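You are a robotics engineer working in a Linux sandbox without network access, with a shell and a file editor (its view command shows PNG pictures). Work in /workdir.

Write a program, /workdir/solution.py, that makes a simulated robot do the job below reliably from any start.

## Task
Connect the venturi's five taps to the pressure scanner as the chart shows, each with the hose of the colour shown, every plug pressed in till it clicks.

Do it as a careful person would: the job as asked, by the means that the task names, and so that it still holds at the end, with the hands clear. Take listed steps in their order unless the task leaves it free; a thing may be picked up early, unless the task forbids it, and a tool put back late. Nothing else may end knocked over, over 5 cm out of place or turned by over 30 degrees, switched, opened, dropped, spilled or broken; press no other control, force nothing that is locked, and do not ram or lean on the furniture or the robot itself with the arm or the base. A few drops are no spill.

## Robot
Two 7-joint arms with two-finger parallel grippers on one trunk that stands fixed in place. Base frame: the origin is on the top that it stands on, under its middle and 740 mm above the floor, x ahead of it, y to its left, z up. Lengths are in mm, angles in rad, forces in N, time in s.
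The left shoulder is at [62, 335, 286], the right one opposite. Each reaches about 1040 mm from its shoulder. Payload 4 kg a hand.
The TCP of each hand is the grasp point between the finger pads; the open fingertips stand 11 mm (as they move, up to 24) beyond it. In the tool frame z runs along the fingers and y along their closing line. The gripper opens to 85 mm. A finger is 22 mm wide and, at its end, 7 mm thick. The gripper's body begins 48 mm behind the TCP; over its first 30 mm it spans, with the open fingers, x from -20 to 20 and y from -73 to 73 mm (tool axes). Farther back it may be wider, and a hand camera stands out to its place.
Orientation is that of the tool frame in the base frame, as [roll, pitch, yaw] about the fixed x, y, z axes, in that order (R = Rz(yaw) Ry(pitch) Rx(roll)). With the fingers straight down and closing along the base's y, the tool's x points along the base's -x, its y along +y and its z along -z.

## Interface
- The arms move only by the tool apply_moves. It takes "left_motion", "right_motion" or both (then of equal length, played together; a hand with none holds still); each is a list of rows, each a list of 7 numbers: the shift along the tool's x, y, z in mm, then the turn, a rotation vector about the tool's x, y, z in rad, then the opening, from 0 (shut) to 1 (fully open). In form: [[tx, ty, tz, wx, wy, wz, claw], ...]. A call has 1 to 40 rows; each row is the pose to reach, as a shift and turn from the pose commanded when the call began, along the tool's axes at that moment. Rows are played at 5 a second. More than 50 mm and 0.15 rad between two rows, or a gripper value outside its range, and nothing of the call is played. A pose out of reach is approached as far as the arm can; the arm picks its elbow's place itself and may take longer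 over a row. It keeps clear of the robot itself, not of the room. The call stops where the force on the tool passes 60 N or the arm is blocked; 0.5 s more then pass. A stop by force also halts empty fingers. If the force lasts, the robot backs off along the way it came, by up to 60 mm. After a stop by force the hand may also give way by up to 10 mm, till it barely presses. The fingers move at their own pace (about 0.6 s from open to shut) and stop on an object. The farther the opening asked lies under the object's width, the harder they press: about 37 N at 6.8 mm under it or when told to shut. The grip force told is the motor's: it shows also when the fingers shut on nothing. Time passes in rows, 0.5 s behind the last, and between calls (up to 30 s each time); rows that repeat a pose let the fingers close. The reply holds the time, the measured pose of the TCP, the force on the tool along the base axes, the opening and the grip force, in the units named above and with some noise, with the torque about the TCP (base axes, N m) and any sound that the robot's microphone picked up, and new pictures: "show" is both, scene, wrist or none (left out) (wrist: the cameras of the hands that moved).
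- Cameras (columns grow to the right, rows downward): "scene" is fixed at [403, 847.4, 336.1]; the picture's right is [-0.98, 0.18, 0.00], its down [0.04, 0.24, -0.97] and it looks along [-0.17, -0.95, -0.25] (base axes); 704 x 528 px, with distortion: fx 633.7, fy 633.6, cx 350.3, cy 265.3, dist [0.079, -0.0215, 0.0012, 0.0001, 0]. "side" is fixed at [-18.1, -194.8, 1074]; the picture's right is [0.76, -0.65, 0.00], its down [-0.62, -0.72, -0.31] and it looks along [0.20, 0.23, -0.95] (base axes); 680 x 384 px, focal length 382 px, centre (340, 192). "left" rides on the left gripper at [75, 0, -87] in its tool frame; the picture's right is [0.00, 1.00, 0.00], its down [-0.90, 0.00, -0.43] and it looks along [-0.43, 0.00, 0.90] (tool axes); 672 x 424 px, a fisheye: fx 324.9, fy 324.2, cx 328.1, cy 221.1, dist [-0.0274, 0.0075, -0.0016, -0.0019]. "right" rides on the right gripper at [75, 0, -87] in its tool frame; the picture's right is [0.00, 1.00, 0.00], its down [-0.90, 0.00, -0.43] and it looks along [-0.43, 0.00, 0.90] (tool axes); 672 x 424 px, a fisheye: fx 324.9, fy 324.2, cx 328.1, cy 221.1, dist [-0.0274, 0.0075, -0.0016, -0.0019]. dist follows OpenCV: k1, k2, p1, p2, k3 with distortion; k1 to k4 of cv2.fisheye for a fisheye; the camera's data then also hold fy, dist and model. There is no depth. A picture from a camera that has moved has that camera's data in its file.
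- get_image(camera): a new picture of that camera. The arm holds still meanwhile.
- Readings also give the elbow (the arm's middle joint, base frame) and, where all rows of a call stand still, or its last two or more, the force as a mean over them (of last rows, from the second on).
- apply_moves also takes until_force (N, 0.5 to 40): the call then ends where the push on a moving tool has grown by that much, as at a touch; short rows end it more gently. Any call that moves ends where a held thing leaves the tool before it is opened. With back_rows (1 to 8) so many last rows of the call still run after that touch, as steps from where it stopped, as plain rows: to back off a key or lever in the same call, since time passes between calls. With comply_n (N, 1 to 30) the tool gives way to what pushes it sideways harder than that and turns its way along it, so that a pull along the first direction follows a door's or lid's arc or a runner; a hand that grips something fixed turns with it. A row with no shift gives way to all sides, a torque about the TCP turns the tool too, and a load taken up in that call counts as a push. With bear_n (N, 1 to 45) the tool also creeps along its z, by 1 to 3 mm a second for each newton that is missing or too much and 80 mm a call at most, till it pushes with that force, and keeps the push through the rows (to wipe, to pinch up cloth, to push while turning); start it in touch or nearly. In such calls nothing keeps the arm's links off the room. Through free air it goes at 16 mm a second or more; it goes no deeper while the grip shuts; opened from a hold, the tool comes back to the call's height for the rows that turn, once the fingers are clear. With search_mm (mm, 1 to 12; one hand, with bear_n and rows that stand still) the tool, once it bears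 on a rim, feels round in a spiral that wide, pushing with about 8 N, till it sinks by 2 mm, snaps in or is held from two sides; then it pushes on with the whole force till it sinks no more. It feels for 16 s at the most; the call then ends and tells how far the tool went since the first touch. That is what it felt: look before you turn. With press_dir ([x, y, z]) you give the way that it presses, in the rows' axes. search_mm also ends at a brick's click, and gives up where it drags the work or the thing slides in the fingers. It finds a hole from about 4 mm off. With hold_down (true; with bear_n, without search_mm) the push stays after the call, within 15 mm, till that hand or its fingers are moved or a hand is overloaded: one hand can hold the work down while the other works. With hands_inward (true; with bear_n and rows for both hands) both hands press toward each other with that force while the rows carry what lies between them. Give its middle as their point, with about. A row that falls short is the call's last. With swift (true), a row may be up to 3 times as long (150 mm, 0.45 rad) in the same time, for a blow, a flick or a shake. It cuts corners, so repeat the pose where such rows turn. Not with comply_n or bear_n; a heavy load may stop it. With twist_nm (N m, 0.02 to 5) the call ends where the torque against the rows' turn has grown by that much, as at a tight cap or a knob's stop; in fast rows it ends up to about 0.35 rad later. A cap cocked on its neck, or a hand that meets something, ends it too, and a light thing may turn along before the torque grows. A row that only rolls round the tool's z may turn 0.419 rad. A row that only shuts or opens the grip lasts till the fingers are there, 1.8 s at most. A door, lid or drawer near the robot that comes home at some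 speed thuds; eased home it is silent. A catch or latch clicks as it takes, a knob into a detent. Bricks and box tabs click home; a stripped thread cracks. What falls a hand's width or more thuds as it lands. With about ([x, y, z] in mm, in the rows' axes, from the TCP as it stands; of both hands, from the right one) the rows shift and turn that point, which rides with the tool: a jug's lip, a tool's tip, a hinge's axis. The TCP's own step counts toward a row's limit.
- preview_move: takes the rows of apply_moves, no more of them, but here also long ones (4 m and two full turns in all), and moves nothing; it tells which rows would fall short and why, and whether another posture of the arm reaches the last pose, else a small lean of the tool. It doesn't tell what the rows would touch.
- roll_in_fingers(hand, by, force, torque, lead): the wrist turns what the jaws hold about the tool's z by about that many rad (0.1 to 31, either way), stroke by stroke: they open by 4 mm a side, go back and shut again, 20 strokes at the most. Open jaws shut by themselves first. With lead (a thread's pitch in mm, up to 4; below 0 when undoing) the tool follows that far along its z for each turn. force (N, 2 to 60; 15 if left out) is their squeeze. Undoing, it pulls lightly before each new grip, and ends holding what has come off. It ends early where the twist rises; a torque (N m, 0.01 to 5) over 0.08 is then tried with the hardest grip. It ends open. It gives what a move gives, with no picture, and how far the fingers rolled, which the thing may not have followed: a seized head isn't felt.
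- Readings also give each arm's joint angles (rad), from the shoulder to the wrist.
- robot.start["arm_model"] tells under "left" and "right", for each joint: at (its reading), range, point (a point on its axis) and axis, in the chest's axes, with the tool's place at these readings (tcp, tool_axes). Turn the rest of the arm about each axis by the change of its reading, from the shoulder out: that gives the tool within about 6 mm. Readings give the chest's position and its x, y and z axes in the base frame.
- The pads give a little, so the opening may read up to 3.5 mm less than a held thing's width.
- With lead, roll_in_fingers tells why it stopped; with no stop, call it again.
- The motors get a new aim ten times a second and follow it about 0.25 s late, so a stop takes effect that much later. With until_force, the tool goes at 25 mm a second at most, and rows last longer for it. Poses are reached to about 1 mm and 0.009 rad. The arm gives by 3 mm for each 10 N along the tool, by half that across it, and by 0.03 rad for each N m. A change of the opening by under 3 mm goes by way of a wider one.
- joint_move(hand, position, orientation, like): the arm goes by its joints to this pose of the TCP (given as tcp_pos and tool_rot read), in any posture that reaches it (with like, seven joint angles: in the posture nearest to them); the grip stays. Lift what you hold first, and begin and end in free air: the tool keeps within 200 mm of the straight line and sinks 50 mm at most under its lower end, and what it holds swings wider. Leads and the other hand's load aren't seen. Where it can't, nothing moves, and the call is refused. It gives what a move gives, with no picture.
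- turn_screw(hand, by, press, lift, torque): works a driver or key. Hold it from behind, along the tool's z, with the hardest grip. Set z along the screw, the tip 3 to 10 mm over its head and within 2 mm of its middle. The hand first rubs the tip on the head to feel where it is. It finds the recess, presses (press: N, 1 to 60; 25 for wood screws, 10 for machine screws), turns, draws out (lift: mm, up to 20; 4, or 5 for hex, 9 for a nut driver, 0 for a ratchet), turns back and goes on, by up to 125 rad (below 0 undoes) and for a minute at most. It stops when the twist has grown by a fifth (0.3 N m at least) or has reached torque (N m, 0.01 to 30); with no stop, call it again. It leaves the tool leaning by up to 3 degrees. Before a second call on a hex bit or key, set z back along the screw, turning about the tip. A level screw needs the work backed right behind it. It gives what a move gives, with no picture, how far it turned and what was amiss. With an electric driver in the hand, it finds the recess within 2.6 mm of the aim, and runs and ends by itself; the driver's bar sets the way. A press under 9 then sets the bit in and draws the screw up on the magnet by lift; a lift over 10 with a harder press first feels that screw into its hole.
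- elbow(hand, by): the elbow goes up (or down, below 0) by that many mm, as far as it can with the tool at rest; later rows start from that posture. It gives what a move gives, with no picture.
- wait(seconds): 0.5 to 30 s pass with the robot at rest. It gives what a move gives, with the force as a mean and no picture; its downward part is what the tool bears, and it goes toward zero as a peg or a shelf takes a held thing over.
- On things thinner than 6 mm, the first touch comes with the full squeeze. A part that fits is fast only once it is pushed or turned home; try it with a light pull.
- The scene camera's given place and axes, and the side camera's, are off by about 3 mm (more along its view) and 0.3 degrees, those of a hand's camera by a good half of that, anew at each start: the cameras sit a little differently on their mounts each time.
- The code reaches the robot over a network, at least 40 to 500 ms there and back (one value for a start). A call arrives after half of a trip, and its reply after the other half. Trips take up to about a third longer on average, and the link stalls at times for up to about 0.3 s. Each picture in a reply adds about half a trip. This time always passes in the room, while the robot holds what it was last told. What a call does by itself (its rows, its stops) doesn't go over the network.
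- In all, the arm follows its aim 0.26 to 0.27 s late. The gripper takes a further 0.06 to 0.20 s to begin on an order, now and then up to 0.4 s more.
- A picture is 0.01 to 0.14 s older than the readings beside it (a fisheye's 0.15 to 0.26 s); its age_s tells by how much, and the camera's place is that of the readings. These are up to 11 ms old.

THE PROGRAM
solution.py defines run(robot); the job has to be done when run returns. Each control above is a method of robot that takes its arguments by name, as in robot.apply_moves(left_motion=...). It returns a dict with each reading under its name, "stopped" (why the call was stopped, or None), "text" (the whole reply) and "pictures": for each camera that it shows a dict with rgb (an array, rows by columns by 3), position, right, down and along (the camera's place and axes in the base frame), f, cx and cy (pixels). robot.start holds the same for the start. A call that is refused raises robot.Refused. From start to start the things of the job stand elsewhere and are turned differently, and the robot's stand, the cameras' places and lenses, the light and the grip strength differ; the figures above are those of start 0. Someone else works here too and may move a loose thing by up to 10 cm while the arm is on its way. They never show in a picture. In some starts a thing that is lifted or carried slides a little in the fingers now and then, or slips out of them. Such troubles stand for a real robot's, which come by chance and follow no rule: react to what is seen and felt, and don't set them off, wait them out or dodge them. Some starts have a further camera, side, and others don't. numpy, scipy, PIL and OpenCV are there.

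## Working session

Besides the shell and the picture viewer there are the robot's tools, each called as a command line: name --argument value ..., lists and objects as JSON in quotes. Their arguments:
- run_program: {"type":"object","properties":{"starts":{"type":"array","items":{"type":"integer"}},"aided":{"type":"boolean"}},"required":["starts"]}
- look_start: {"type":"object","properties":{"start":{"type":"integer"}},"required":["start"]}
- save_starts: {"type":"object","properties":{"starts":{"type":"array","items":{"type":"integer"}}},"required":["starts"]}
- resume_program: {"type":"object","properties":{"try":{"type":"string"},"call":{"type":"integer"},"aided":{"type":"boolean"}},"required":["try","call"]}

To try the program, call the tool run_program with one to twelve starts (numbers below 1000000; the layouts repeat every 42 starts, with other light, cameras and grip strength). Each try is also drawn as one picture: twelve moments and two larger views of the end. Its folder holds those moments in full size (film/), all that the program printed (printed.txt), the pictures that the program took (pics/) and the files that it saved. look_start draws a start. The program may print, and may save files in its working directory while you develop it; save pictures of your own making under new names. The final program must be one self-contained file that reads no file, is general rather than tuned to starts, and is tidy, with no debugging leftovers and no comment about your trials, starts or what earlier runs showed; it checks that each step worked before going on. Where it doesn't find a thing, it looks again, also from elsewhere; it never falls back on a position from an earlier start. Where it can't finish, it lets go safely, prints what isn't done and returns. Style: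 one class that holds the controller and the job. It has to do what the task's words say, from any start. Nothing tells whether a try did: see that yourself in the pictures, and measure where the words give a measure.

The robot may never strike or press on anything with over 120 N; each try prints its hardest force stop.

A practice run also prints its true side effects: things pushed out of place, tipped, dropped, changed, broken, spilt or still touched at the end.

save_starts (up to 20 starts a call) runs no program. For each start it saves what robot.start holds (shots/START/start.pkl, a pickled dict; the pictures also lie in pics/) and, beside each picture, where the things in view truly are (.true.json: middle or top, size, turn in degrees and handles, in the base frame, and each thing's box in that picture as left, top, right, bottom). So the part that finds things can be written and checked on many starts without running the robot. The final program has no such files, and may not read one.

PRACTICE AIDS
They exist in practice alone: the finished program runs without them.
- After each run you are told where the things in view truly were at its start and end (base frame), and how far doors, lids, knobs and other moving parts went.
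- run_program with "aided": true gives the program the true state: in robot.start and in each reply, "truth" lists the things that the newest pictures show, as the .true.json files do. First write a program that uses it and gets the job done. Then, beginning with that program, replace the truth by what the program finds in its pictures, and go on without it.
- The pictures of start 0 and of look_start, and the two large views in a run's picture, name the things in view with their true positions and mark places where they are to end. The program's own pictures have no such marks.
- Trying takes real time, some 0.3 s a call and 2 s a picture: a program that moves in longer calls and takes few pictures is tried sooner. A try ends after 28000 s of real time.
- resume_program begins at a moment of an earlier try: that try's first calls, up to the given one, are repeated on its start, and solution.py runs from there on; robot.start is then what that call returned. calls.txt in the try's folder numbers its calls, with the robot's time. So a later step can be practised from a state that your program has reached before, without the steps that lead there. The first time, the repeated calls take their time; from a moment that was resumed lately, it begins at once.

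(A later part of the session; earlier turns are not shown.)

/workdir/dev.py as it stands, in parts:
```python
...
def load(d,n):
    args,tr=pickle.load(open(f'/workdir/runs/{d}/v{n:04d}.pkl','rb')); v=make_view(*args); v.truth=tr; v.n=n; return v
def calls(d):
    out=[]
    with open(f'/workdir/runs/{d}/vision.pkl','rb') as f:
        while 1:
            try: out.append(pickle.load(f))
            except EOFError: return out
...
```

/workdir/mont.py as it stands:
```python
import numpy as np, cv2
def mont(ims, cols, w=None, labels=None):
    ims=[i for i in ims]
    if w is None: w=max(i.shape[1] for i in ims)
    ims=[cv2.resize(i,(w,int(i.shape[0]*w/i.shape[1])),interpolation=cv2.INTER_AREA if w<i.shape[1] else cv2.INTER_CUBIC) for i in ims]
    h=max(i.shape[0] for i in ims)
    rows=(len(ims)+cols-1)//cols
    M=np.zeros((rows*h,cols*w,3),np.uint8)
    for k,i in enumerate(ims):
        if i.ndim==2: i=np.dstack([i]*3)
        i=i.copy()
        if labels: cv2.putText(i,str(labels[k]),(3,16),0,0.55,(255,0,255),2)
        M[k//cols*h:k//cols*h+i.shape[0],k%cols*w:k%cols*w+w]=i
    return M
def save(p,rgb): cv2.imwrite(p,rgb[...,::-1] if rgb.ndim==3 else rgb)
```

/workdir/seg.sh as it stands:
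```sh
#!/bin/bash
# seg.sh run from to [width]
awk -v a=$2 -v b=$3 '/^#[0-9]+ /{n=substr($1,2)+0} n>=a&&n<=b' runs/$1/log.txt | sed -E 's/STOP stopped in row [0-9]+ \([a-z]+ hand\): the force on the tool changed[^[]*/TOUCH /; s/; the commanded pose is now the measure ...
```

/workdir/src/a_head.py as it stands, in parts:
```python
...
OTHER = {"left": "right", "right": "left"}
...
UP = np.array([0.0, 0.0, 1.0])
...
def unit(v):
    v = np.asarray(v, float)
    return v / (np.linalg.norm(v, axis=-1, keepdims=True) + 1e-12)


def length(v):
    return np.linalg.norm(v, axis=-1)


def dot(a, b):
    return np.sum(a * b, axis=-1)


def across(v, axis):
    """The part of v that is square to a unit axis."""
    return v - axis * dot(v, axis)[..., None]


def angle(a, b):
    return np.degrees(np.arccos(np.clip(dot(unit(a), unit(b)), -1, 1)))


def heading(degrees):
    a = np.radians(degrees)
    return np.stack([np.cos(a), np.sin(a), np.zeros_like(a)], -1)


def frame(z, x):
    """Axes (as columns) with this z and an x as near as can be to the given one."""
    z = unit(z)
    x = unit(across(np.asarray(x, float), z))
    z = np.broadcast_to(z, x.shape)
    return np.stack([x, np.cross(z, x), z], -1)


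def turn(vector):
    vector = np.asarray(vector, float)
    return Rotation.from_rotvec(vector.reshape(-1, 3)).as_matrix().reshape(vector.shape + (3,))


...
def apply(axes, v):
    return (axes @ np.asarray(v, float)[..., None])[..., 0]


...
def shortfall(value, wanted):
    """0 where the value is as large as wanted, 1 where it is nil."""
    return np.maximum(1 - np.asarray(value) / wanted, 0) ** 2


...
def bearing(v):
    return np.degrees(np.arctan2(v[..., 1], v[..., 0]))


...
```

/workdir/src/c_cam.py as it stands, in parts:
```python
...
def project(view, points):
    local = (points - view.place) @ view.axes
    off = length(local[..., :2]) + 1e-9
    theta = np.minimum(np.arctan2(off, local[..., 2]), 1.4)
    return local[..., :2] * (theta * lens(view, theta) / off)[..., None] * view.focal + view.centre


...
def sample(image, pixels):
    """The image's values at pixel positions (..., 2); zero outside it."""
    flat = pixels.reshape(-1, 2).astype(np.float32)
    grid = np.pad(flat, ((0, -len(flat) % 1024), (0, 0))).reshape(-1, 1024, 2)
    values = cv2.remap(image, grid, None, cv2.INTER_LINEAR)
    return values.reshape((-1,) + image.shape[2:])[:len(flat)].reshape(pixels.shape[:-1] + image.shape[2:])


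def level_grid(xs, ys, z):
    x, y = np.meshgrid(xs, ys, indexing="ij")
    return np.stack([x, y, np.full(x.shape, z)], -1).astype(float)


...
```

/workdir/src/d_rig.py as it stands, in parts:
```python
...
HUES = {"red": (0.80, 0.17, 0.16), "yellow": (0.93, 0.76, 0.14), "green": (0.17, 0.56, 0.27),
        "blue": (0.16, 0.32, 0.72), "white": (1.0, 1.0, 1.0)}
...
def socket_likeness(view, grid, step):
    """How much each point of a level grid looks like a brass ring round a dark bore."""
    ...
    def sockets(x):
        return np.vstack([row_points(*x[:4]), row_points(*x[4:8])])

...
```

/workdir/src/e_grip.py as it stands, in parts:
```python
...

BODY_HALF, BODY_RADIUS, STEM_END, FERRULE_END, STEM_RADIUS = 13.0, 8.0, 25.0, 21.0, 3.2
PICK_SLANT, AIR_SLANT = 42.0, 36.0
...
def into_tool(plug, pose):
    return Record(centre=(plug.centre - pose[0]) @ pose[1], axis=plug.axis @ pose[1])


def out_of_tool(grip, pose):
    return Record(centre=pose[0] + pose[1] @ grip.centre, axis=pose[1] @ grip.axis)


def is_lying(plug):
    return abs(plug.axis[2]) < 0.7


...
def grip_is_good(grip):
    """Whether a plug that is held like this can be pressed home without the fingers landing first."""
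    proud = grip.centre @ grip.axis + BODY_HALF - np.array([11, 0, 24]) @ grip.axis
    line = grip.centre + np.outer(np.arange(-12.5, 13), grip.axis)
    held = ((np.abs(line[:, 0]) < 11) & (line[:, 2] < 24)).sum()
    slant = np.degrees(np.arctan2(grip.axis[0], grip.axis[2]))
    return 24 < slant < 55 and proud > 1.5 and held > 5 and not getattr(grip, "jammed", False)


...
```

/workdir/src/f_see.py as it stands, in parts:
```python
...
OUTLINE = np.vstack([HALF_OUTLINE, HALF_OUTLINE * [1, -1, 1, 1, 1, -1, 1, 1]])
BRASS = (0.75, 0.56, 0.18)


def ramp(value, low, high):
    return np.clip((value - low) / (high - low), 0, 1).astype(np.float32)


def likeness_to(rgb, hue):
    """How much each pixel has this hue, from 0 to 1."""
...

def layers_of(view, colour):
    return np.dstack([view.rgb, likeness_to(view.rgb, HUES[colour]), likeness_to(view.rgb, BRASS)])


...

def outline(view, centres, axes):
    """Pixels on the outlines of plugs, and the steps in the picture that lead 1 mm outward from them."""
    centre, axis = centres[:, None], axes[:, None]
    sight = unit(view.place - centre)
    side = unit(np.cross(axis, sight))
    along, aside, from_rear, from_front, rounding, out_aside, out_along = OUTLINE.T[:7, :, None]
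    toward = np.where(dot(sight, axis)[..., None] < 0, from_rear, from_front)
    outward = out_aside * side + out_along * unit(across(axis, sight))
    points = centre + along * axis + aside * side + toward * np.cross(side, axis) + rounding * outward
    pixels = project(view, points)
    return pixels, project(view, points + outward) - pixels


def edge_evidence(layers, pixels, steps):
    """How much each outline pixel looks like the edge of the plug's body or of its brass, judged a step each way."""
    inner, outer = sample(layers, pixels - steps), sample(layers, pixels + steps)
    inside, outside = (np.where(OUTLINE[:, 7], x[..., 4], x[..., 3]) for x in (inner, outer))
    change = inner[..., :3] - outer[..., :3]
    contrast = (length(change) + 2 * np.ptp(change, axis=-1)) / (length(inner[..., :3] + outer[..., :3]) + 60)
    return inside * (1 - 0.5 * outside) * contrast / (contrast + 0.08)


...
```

```bash
cd /workdir && cat > st4.py <<'E'
from dev import *
for d in sorted(glob.glob(f'runs/{sys.argv[1]}_start*'),key=lambda s:int(s.split('start')[1])):
    d=d[5:]; first={}
    for f in sorted(glob.glob(f'runs/{d}/v0*.pkl')):
        for t in pickle.load(open(f,'rb'))[1]:
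            if 'pressure hose' in t['name']: first.setdefault(t['name'].split()[0],np.array(t['centre']))
    out=[];last={};cnt={}
    for c in calls(d):
        if c[0]=='plug_near':
            col=c[1][1]; cnt[col]=cnt.get(col,0)+1
            if cnt[col]==2:
                h=[t for t in load(d,c[1][0][1]).truth if t['name']==col+' pressure hose']
                if h and length(h[0]['centre']-first[col])>3: out.append(f"{col} moved {length(h[0]['centre']-first[col]):.0f}")
        if c[0]=='held_plug' and c[2] and hasattr(c[1][2],'score'):
            a,b=c[1][2],c[2]
            if length(a.centre-b.centre)>3 or angle(a.axis,b.axis)>5: out.append(f"#{c[1][0][1]} {c[1][1]} slid {b.centre-a.centre} {angle(a.axis,b.axis):.0f}")
    print(d,out)
E
python3 st4.py 011; grep -c "left the tool" runs/011_*/log.txt | tr '\n' ' '; ./seg.sh 011_start3 108 117 230
```

```text
011_start0 ['#165 white slid [-1.31 -0.29 -0.53] 6']
011_start2 ['white moved 86', 'green moved 6']
011_start3 ['#206 white slid [-0.36  0.    0.65] 6']
011_start4 ['#130 white slid [-0.59  0.11  0.53] 10', '#333 red slid [ 0.92  0.22 -1.14] 25', '#344 red slid [-1.66 -0.25  2.73] 2']
011_start5 []
011_start6 ['#127 white slid [ 1.49 -0.14 -2.73] 1', '#207 yellow slid [-1.9  -0.02  3.14] 2']
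011_start7 []
011_start8 ['white moved 10', '#130 white slid [ 1.44 -0.01 -2.79] 1', 'blue moved 4']
011_start9 []
011_start10 ['#176 white slid [-0.21 -0.1  -0.35] 8', '#187 white slid [ 1.78 -0.11 -3.55] 1']
011_start11 ['red moved 6']
011_start12 []
runs/011_start0/log.txt:0 runs/011_start10/log.txt:0 runs/011_start11/log.txt:0 runs/011_start12/log.txt:0 runs/011_start2/log.txt:0 runs/011_start3/log.txt:0 runs/011_start4/log.txt:0 runs/011_start5/log.txt:1 runs/011_start6/log.txt:0 runs/011_start7/log.txt:0 runs/011_start8/log.txt:0 runs/011_start9/log.txt:0 #108 197s joint l [241.1 178.6 336.3] F[-1. 0. -0.] w85.1 
#109 198s wait 
 = lying_plugs [{centre=[331.14 5.82 7.9 ] axis=[-0.97 0.24 -0. ] score=0.78} {centre=[540.51 -46.47 7.95] axis=[ 0.97 -0.24 -0.01] score=0.63}] 
 = finger_room [40.00 0.00] 
 = finger_room [40.00 0.00] 
#111 202s joint l [200.4 332.8 337.3] F[ 1. -0. 0.] w85.1 
#112 204s wait 
 = lying_plugs [{centre=[331.39 5.66 7.93] axis=[-0.97 0.24 0. ] score=0.74}] 
 = finger_room [38.59 0.00] 
#114 208s joint l [301. 369.1 342.1] F[ 0. 0. -0.] w85.1 
#115 211s joint l [458.8 234.2 283.6] F[-2. -1. -0.] w85.1 
#116 215s joint l [456.2 -65.4 164.8] F[ 0. -0. 0.] w85.1 
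 = plug_near None 
red hose: the plug is no longer where it was
>> withdraw []
```

```bash
cd /workdir && mkdir -p old && cp -r src old/src011 && python3 - <<'E'
s=open('src/f_see.py').read()
head=s[:s.index('def layers_of')]
mid=s[s.index('def outline('):s.index('def edge_evidence')]
new=head+'''def tinted(view, colour, from_above=False):
    """The view with layers: red, green, blue, the likeness to the hose's colour and the likeness to brass.

    From above, white counts only where it is brighter than its surroundings. A white body seems larger by its bloom.
    """
    layers = np.dstack([view.rgb, likeness_to(view.rgb, HUES[colour]), likeness_to(view.rgb, BRASS)])
    if colour == "white" and from_above:
        blue = view.rgb[..., 2].clip(0, 255)
        layers[..., 3] *= ramp(blue / (cv2.medianBlur(blue.astype(np.uint8), 121) + 1.0), 1.06, 1.2)
    return Record(**vars(view), layers=layers, bloom=WHITE_BLOOM * (colour == "white") * (1 - OUTLINE[:, 7]))


'''+mid+'''def edge_evidence(view, pixels, steps):
    """How much each outline pixel looks like the edge of the plug's body or of its brass, judged a step each way."""
    inner, outer = sample(view.layers, pixels - steps), sample(view.layers, pixels + steps)
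    inside, outside = (np.where(OUTLINE[:, 7], x[..., 4], x[..., 3]) for x in (inner, outer))
    change = inner[..., :3] - outer[..., :3]
    contrast = (length(change) + 2 * np.ptp(change, axis=-1)) / (length(inner[..., :3] + outer[..., :3]) + 60)
    return inside * (1 - 0.5 * outside) * contrast / (contrast + 0.08)


def hose_behind(view, centre, axis):
    """1 if the hose leaves a plug at its rear and not at its tip, -1 if it is the other way round."""
    aside = np.outer(np.arange(-6, 7), unit(np.cross(axis, view.place - centre)))
    rear, tip = (sample(view.layers, project(view, centre + s * axis + aside))[:, 3].max() for s in (-31, 31))
    return rear - tip


def refine_plug(view, plug, prior):
    """Moves a plug till its outline lies on the edges in the picture.

    The prior is a plug with basis (two directions across its axis, then the axis, as rows) and spread (in mm along
    these three, then in rad toward the first two).
    """
    def posed(x):
        tilts = turn(np.cross(prior.axis, x[:, 3:] @ prior.basis[:2]))
        return prior.centre + x[:, :3] @ prior.basis, apply(tilts, prior.axis)

    tilt = unit(across(plug.axis, prior.axis)) * np.radians(angle(plug.axis, prior.axis))
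    x = np.r_[prior.basis @ (plug.centre - prior.centre), prior.basis[:2] @ tilt]
    shares = np.linspace(-1, 1, 25)[:, None]
    for reach in (3.0, 2.2, 1.5, 1.0, 0.7, 0.7):
        pixels, steps = outline(view, *posed(x + 1e-3 * np.eye(6, 5, -1)))
        normals, scale = unit(steps[0]), length(steps[0]).mean()
        offsets = shares * max(reach * scale, 1.5)
        line = pixels[0] + offsets[..., None] * normals
        evidence = edge_evidence(view, line, normals * max(0.7 * scale, 1.5))
        change = sample(view.rgb, line + 0.8 * normals) - sample(view.rgb, line - 0.8 * normals)
        strength = (length(change) + 2 * np.ptp(change, axis=-1)) ** 2 * ndimage.maximum_filter1d(evidence, 7, 0)
        best = (strength ** 0.3 * evidence * (1 - 0.5 * shares ** 2)).argmax(0)
        peak = strength ** 2 * (np.abs(offsets - offsets[best, 0]) < 1.5) + 1e-9
        misses = (peak * offsets).sum(0) / peak.sum(0) - view.bloom
        rows = dot(pixels[1:] - pixels[0], normals).T / 1e-3
        step = np.zeros(5)
        for _ in range(4):
            trust = 3 * evidence.max(0) ** 2 / (1 + ((misses - rows @ step) / reach) ** 2)
            step = np.linalg.solve((rows.T * trust) @ rows + np.diag(prior.spread ** -2.0),
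                                   rows.T @ (trust * misses) - x / prior.spread ** 2)
        x = x + step
    centre, axis = (part[0] for part in posed(x[None]))
    return Record(centre=centre, axis=axis, score=evidence[12].mean() + 0.1 * hose_behind(view, centre, axis))


def prior_for(plug, across_first, spread):
    return Record(centre=plug.centre, axis=plug.axis, basis=frame(plug.axis, across_first).T, spread=np.array(spread))


def likely_plugs(view, centres, axes, count):
    """Of all centres, each with all axes, the few that look most like a plug and lie apart."""
    centres = centres[sample(cv2.blur(view.layers[..., 3], (5, 5)), project(view, centres)) > 0.45]
    if not len(centres):
        return []
    centres, axes = centres.repeat(len(axes), 0), np.tile(axes, (len(centres), 1))
    line = centres[:, None] + np.array([-8, 8, -17, 19, 22])[:, None] * axes[:, None]
    spine = sample(view.layers[..., 3:], project(view, line))
    keep = np.argsort(-spine[:, :2, 0].min(1) * (0.5 + spine[:, 2:, 1].sum(1)))[:6000]
    centres, axes = centres[keep], axes[keep]
    pixels, steps = outline(view, centres, axes)
    scores = edge_evidence(view, pixels, 2 * steps).mean(1)
    found = []
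    while len(found) < count and scores.max() > 0:
        k = scores.argmax()
        found.append(Record(centre=centres[k], axis=axes[k]))
        scores[(length(centres - centres[k]) < 12) & (axes @ axes[k] > 0)] = 0
    return found


def best_plug(plugs, least=0.42):
    return max((p for p in plugs if p.score > least), key=lambda p: p.score, default=None)


def lying_plugs(view, colour):
    """The hose's plugs that are seen lying on the bench."""
    view = tinted(view, colour, from_above=True)
    grid = level_grid(np.arange(-100, 720, 2.5), np.arange(-520, 520, 2.5), BODY_RADIUS).reshape(-1, 3)
    grid = grid[(sample(view.open, project(view, grid)) == 1) & (angle(view.place - grid, UP) < 45)]
    guesses = likely_plugs(view, grid, heading(np.arange(0, 360, 12.0)), 6)
    plugs = [refine_plug(view, g, prior_for(g, UP, [0.5, 5, 5, 0.02, 0.3])) for g in guesses]
    found = []
    while len(found) < 2 and best_plug(plugs):
        found.append(best_plug(plugs))
        plugs = [p for p in plugs if length(p.centre - found[-1].centre) > 15]
    return found


def tube_pieces(view, colour, plug):
    """Pieces of the tube, 10 mm apart, traced from a plug that lies on the bench; each is given like a plug."""
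    likeness = tinted(view, colour, from_above=True).layers[..., 3]
    place, way, pieces = plug.centre - 22 * plug.axis, bearing(-plug.axis), []
    for _ in range(12):
        ways = way + np.arange(-35, 36, 5.0)
        ahead = place - (BODY_RADIUS - TUBE_RADIUS) * UP + np.arange(4, 21, 2)[:, None, None] * heading(ways)
        scores = sample(likeness, project(view, ahead)).mean(0)
        if scores.max() < 0.3:
            break
        way = np.average(ways, weights=scores ** 8)
        pieces.append(Record(centre=place + 5 * heading(way), axis=-heading(way), score=plug.score))
        place = place + 10 * heading(way)
    return pieces[2:]


def vacancy(view, colour, socket):
    """Above zero as far as a socket looks empty, below zero as far as a plug of this colour seems to stand in it."""
    span = np.arange(-30, 31) * 0.5
    bore = socket_likeness(view, level_grid(socket[0] + span, socket[1] + span, socket[2]), 0.5)[27:34, 27:34].max()
    body = socket + level_grid([6, 11, 16, 21], [-5.5, 0, 5.5], 0) @ frame((view.place - socket) * [1, 1, 0], UP).T
    coloured = likeness_to(sample(view.rgb, project(view, body)), HUES[colour]).mean()
    return bore - (0.16 if colour == "white" else 0.08 + 0.2 * coloured)


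def standing_plugs(view, colour, sockets):
    """The hose's plugs that are seen standing in these sockets."""
    return [Record(centre=s + BODY_HALF * UP, axis=-UP, score=1.0) for s in sockets if vacancy(view, colour, s) < -0.08]


def plug_near(view, colour, plug):
    """A closer fit of a plug that lies about where it was seen."""
    view = tinted(view, colour, from_above=True)
    span = np.arange(-16, 17, 2.0)
    centres = level_grid(span, span, 0).reshape(-1, 3) + plug.centre
    axes = apply(turn(np.outer(np.arange(-0.4, 0.41, 0.1), UP)), plug.axis)
    return best_plug(refine_plug(view, g, prior_for(g, UP, [1, 5, 5, 0.03, 0.3]))
                     for g in likely_plugs(view, centres, axes, 1))


def hanging_plug(view, colour, guess, reach):
    """The plug that hangs from the other hand, within reach (mm) of the guess."""
    def can_hang(centres):
        below = view.tools[OTHER[view.hand]][0] - centres
        return (length(below) < 270) & (below[..., 2] > 70)

    view, eye = tinted(view, colour), view.place
    sight, distance = frame(guess.centre - eye, UP), length(guess.centre - eye)
    span = np.arange(-reach, reach + 1, 2.5)
    depths = np.exp(np.arange(-reach, reach + 1, 0.06 * distance) / distance)
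    centres = eye + (depths[:, None, None, None] * level_grid(span, span, distance)).reshape(-1, 3) @ sight.T
    axes = unit(guess.axis + np.outer([-0.3, -0.15, 0, 0.15, 0.3], sight[:, 1]))
    guesses = likely_plugs(view, np.vstack([guess.centre, centres[can_hang(centres)]]), axes, 5)
    plugs = [refine_plug(view, g, prior_for(g, sight[:, 2], [30, 10, 10, 0.2, 0.3])) for g in guesses]
    return best_plug((p for p in plugs if can_hang(p.centre)), 0.42 if colour == "white" else 0.53)


def held_plug(view, colour, guess):
    """The grip that a hand has on its plug, seen by its own camera."""
    view, pose = tinted(view, colour), view.tools[view.hand]
    expected, sideways = out_of_tool(guess, pose), pose[1][:, 1]
    span = np.arange(-15, 16, 1.5)
    centres = expected.centre + level_grid(span, span, 0).reshape(-1, 3) @ frame(sideways, expected.axis).T
    axes = apply(turn(np.outer(np.arange(-0.4, 0.41, 0.1), sideways)), expected.axis)
    prior = prior_for(expected, sideways, [0.7, 5, 8, 0.02, 0.3])
    plug = best_plug(refine_plug(view, g, prior) for g in [expected] + likely_plugs(view, centres, axes, 1))
    return plug and Record(**vars(into_tool(plug, pose)), score=plug.score)


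def clutter(view, middle, reach):
    """Points of the bench top round the middle on which something lies."""
    span = np.linspace(-reach, reach, 141)
    grid = level_grid(middle[0] + span, middle[1] + span, middle[2])
    pixels = project(view, grid)
    rgb, seen = sample(view.rgb, pixels), sample(view.open, pixels) == 1
    relative = cv2.GaussianBlur(rgb / np.median(rgb[seen], 0), (0, 0), 70 / reach)
    return grid[seen & ((np.ptp(relative, axis=-1) > 0.25) | (relative[..., 2] > 1.2))]


def finger_room(view, plug):
    """The opening with which the fingers fit between a plug and its neighbours, and a cost for a tight fit."""
    if not is_lying(plug):
        return 32.0, 0.0
    local = (clutter(view, plug.centre, 70) - plug.centre) @ frame(UP, plug.axis)
    beside = np.abs(local[(local[:, 0] > -24) & (local[:, 0] < 14), 1])
    free = beside[beside > 12.5].min(initial=50.0)
    return np.clip(2 * (free - 11), 25, 40), 25 * shortfall(free - 8, 20)
'''
new=new.replace("BRASS = (0.75, 0.56, 0.18)\n","BRASS = (0.75, 0.56, 0.18)\nWHITE_BLOOM = 0.65  # pixels\n")
open('src/f_see.py','w').write(new)
s=open('src/e_grip.py').read()
s=s.replace("BODY_HALF, BODY_RADIUS, STEM_END, FERRULE_END, STEM_RADIUS = 13.0, 8.0, 25.0, 21.0, 3.2","BODY_HALF, BODY_RADIUS, TUBE_RADIUS = 13.0, 8.0, 3.5")
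s=s.replace(' and not getattr(grip, "jammed", False)','')
open('src/e_grip.py','w').write(s)
E
cat > e6.py <<'E'
from dev import *
import dev
D=pickle.load(open('tmp/held.pkl','rb'))
for col in sys.argv[1:]:
  V=[(load(d,n),g,t,d) for d,n,c,g,t in D if c==col]
  for b in ((0.65,0.9,1.2) if col=='white' else (0,)):
    E=[]; dev.WHITE_BLOOM=b
    for v,g,t,d in V:
        p=held_plug(v,col,g)
        if not p: print('none',d,v.n); continue
        e=p.centre+25*p.axis-(t.centre+25*t.axis); a=np.cross([0,1,0],t.axis)
        E.append((e@a,e[1],e@t.axis,np.degrees(np.arctan2(p.axis[0],p.axis[2]))-t.slant,p.score))
        if abs(e@a)>3: print('  ',d,v.n,np.array(E[-1]),t.slant,g.axis)
    E=np.array(E); print(col,b,len(E),E.mean(0),E.std(0),np.abs(E).max(0),E[:,4].min())
E
python3 e6.py white & python3 e6.py yellow > tmp/y.txt; wait; cat tmp/y.txt
```

```text
white 0.65 62 [ 0.27  0.31 -0.12  0.79  0.66] [1.11 0.55 0.64 1.27 0.06] [2.38 1.78 1.4  3.31 0.84] 0.4582202434539795
white 0.9 62 [-0.39  0.31  0.22  1.56  0.64] [1.13 0.55 0.64 1.27 0.06] [2.99 1.79 1.64 3.59 0.83] 0.4476742744445801
   011_start0 128 [-4.26 -0.07  1.2   4.29  0.67] 42.5 [0.67 0.   0.75]
   011_start0 130 [-3.42  0.25  1.73  4.3   0.65] 42.5 [ 0.67 -0.01  0.74]
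   011_start11 154 [-3.07  0.43  1.44  4.57  0.68] 42.5 [0.67 0.   0.74]
   011_start11 156 [-3.88  0.72  1.88  5.13  0.63] 42.5 [0.68 0.01 0.73]
   011_start6 97 [-3.32  0.6   1.13  3.46  0.65] 43.0 [ 0.67 -0.    0.74]
   011_start6 124 [-3.23  0.2   1.47  1.16  0.62] 35.5 [0.59 0.   0.81]
   011_start7 107 [-3.03  0.27  1.69  4.69  0.6 ] 42.0 [0.67 0.   0.74]
   011_start7 109 [-3.12 -0.29  1.27  4.52  0.61] 42.0 [0.66 0.01 0.75]
white 1.2 62 [-1.4   0.31  0.73  2.8   0.61] [1.27 0.55 0.7  1.49 0.06] [4.26 1.79 2.13 5.13 0.8 ] 0.42708247900009155
   011_start11 419 [-11.98   0.24  -5.49 -44.49   0.6 ] 45.5 [ 0.67 -0.    0.74]
yellow 0 66 [ 0.34  0.01 -0.35 -0.02  0.79] [1.69 0.54 0.82 5.59 0.05] [11.98  1.33  5.49 44.49  0.84] 0.5719996690750122
```

```bash
cd /workdir && ls && wc -l src/*.py devtail.py && cat src/a_head.py src/b_kin.py
```

```text
__pycache__
base.py
brief.sh
build.sh
dev.py
devtail.py
e1.py
e2.py
e3.py
e4.py
e5.py
e6.py
e7.py
e8.py
mock.py
mont.py
old
pics
runs
seg.sh
shots
show.py
solution.py
src
st1.py
st2.py
st3.py
st4.py
start0
t1.py
t2.py
t3.py
t4.py
t5.py
t6.py
t7.py
t8.py
tmp
  108 src/a_head.py
  113 src/b_kin.py
   72 src/c_cam.py
  140 src/d_rig.py
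   74 src/e_grip.py
  239 src/f_see.py
  209 src/m_ctl.py
  171 src/n_plan.py
  321 src/o_job.py
   71 devtail.py
 1518 total
"""Connects the venturi's five taps to the pressure scanner as the hose chart shows."""
import itertools
from types import SimpleNamespace as Record

import cv2
import numpy as np
from scipy import ndimage
from scipy.optimize import least_squares, linear_sum_assignment
from scipy.sparse.csgraph import dijkstra
from scipy.spatial.transform import Rotation

HANDS = ("left", "right")
OTHER = {"left": "right", "right": "left"}
COLOURS = ("red", "yellow", "green", "blue", "white")
UP = np.array([0.0, 0.0, 1.0])


# ---------------------------------------------------------------- geometry

def unit(v):
    v = np.asarray(v, float)
    return v / (np.linalg.norm(v, axis=-1, keepdims=True) + 1e-12)


def length(v):
    return np.linalg.norm(v, axis=-1)


def dot(a, b):
    return np.sum(a * b, axis=-1)


def across(v, axis):
    """The part of v that is square to a unit axis."""
    return v - axis * dot(v, axis)[..., None]


def angle(a, b):
    return np.degrees(np.arccos(np.clip(dot(unit(a), unit(b)), -1, 1)))


def heading(degrees):
    a = np.radians(degrees)
    return np.stack([np.cos(a), np.sin(a), np.zeros_like(a)], -1)


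def frame(z, x):
    """Axes (as columns) with this z and an x as near as can be to the given one."""
    z = unit(z)
    x = unit(across(np.asarray(x, float), z))
    z = np.broadcast_to(z, x.shape)
    return np.stack([x, np.cross(z, x), z], -1)


def turn(vector):
    vector = np.asarray(vector, float)
    return Rotation.from_rotvec(vector.reshape(-1, 3)).as_matrix().reshape(vector.shape + (3,))


def turn_vector(axes):
    return Rotation.from_matrix(axes).as_rotvec()


def apply(axes, v):
    return (axes @ np.asarray(v, float)[..., None])[..., 0]


def inverse(axes):
    return np.swapaxes(axes, -1, -2)


def beads(a, b, radius, count):
    """Spheres (x, y, z, r) in a line."""
    return np.c_[np.linspace(a, b, count), np.full(count, radius)]


def box_distance(points, box):
    centre, axes, half = box
    d = np.abs((points - centre) @ axes) - half
    return length(np.maximum(d, 0)) + np.minimum(d.max(-1), 0)


def sphere_gaps(a, b):
    """For each sphere of a (..., 4), the gap to the nearest of the spheres b (n, 4)."""
    p, q = a[..., :3], b[:, :3]
    square = dot(p, p)[..., None] + dot(q, q) - 2 * p @ q.T
    return (np.sqrt(np.maximum(square, 0)) - b[:, 3]).min(-1) - a[..., 3]


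def shortfall(value, wanted):
    """0 where the value is as large as wanted, 1 where it is nil."""
    return np.maximum(1 - np.asarray(value) / wanted, 0) ** 2


def between(a, b, share):
    """The pose part of the way from pose a to pose b."""
    return a[0] + share * (b[0] - a[0]), a[1] @ turn(share * turn_vector(inverse(a[1]) @ b[1]))


def bearing(v):
    return np.degrees(np.arctan2(v[..., 1], v[..., 0]))


def cheapest_of_each(kinds, costs):
    """The index of the cheapest entry of each kind, the cheapest first."""
    order = np.argsort(costs)
    return order[np.sort(np.unique(kinds[order], return_index=True)[1])]


# ---------------------------------------------------------------- the robot's body

MAST = np.vstack([beads([0, 0, 10], [0, 0, 40], 57, 2), beads([60, 0, 102], [-80, 0, 108], 34, 6),
                  beads([5, 0, 130], [-160, 0, 740], 26, 22), beads([-155, 0, 780], [-120, 0, 900], 35, 3),
                  [[-90, 0, 1020, 120]]])


def arm_from_model(model, chest, chest_axes):
    """The arm's joint axes and tool with all joints at zero, in the base frame."""
    point = np.array(model["point"]) @ chest_axes + chest
    axis = unit(np.array(model["axis"]) @ chest_axes)
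    tcp = np.array(model["tcp"]) @ chest_axes + chest
    tool = (np.array(model["tool_axes"]) @ chest_axes).T
    for j, reading in enumerate(model["at"]):
        back = turn(-axis[j] * reading)
        point[j + 1:] = (point[j + 1:] - point[j]) @ back.T + point[j]
        axis[j + 1:] = axis[j + 1:] @ back.T
        tcp, tool = back @ (tcp - point[j]) + point[j], back @ tool
    limits = np.array(model["range"])
    shoulder = np.r_[point[0, :2], point[1, 2]]
    return Record(point=point, axis=axis, tcp=tcp, tool=frame(tool[:, 2], tool[:, 0]),
                  low=limits[:, 0], high=limits[:, 1], sign=np.sign(axis[:, 1] + axis[:, 2]), shoulder=shoulder,
                  cross=np.cross(np.eye(3), axis[:, None]), links=np.diff([*point[1::2, 2], tcp[2]]),
                  column=np.vstack([beads(shoulder * [1, 1, 0], shoulder, 50, 9), [*shoulder, 62]]))


def forward(arm, q):
    """Tool place, tool axes, joint points and joint axes for postures q (n, 7)."""
    axes = np.broadcast_to(np.eye(3), (len(q), 3, 3))
    place = np.broadcast_to(arm.point[0], (len(q), 3))
    ahead = np.diff(np.vstack([arm.point, arm.tcp]), axis=0)
    points, directions = [], []
    for j, k in enumerate(arm.cross):
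        points.append(place)
        directions.append(axes @ arm.axis[j])
        a = q[:, j, None, None]
        axes = axes @ (np.eye(3) + np.sin(a) * k + (1 - np.cos(a)) * (k @ k))
        place = place + axes @ ahead[j]
    return place, axes @ arm.tool, np.stack(points, 1), np.stack(directions, 1)


def follow(arm, q, place, axes, rounds=2):
    """The postures next to q that bring the tool to nearby poses, and by how much (mm) they miss."""
    for k in range(rounds + 1):
        p, r, points, directions = forward(arm, q)
        twist = np.cross(inverse(r), inverse(np.broadcast_to(axes, r.shape))).sum(1) / 2
        error = np.concatenate([(place - p) / 300, twist], 1)
        if k == rounds:
            return q, 300 * length(error)
        jacobian = np.concatenate([np.cross(directions, p[:, None] - points) / 300, directions], 2)
        step = jacobian @ np.linalg.solve(inverse(jacobian) @ jacobian + 1e-4 * np.eye(6), error[..., None])
        q = q + np.clip(step[..., 0], -0.5, 0.5)


def postures(arm, place, axes, swivels=(-50, -25, 0, 25, 50)):
    """Elbow-up postures for tool poses (n, 3), (n, 3, 3): the postures and the pose that each belongs to."""
    def zyz(r, side):
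        return np.stack([np.arctan2(side * r[:, 1, 2], side * r[:, 0, 2]), side * np.arccos(np.clip(r[:, 2, 2], -1, 1)),
                         np.arctan2(side * r[:, 2, 1], -side * r[:, 2, 0])], 1)

    upper, lower, hand = arm.links
    reach = place - hand * axes[:, :, 2] - arm.shoulder
    bend = np.arccos(np.clip((dot(reach, reach) - upper ** 2 - lower ** 2) / (2 * upper * lower), -1, 1))
    owner = np.repeat(np.flatnonzero((bend > 0.3) & (bend < arm.high[3])), len(swivels))
    if not len(owner):
        return np.zeros((0, 7)), owner
    line, bend = unit(reach[owner]), bend[owner, None]
    elbow = apply(turn(line * np.radians(np.resize(swivels, len(owner)))[:, None]), UP)
    y = np.array([0.0, 1.0, 0.0])
    shoulder = frame(line, -elbow) @ turn(-y * np.arctan2(lower * np.sin(bend), upper + lower * np.cos(bend)))
    wrist = inverse(shoulder @ turn(y * bend)) @ axes[owner] @ arm.tool.T
    q = np.vstack([np.c_[zyz(shoulder, a), bend, zyz(wrist, b)] for a in (1, -1) for b in (1, -1)]) * arm.sign
    owner = np.tile(owner, 4)
    q, miss = follow(arm, q, place[owner], axes[owner])
    good = (miss < 2) & (joint_room(arm, q) > 0.03)
    return q[good], owner[good]


def joint_room(arm, q):
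    return np.minimum(q - arm.low, arm.high - q).min(-1)


def finger_reach(width):
    """How far the fingertips stand beyond the TCP at this opening."""
    return 24 - 13 * ((width - 10) / 75) ** 2


def hand_spheres(place, axes, width):
    """Spheres round the gripper, its camera and the wrist; the first twelve are the finger pads."""
    h, tip = width / 2, finger_reach(width)
    fourfold = [(7.5, h + 3.5, tip - 3.5, 4), (7, h + 4, tip - 14, 5), (7, h + 4, tip - 26, 5.5),
                (11, h + 8, tip - 46, 9), (5, h + 26, tip - 43, 10), (10, h / 2 + 12, -42, 11)]
    twofold = [(0, h / 2 + 44, -38, 14), (0, 57, -62, 15), (0, 46, -80, 15), (0, 18, -68, 21),
               (-50, 10, -85, 14), (-50, 10, -115, 14), (62, 28, -140, 22)]
    single = [(80, 0, -97, 22), (52, 0, -115, 16), (62, 0, -145, 25), (0, 0, -112, 40), (0, 0, -150, 41),
              (0, 0, -190, 42), (0, 0, -230, 43), (0, 0, -270, 47), (0, 0, -310, 56)]
    local = np.array([(x * i, y * j, z, r) for x, y, z, r in fourfold for i in (1, -1) for j in (1, -1)]
                     + [(x, y * j, z, r) for x, y, z, r in twofold for j in (1, -1)] + single, float)
    centres = local[:, :3] @ inverse(axes) + place[..., None, :]
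    return np.concatenate([centres, np.broadcast_to(local[:, 3:], centres.shape[:-1] + (1,))], -1)


def arm_spheres(arm, q, width):
    """Spheres round the hand, then eight round the forearm and nine round the upper arm, for postures q."""
    place, axes, points, _ = forward(arm, q)
    shoulder, elbow, wrist = points[:, 1], points[:, 3], points[:, 5]
    centres = np.concatenate([np.linspace(wrist, elbow, 9, axis=1)[:, 1:],
                              np.linspace(elbow, shoulder, 11, axis=1)[:, 1:-1]], 1)
    radii = np.array([50, 44, 42, 42, 44, 46, 54, 62, 56, 48, 46, 46, 46, 46, 48, 50, 56.0])
    links = np.concatenate([centres, np.broadcast_to(radii[:, None], centres.shape[:-1] + (1,))], -1)
    return np.concatenate([hand_spheres(place, axes, width), links], 1)
```

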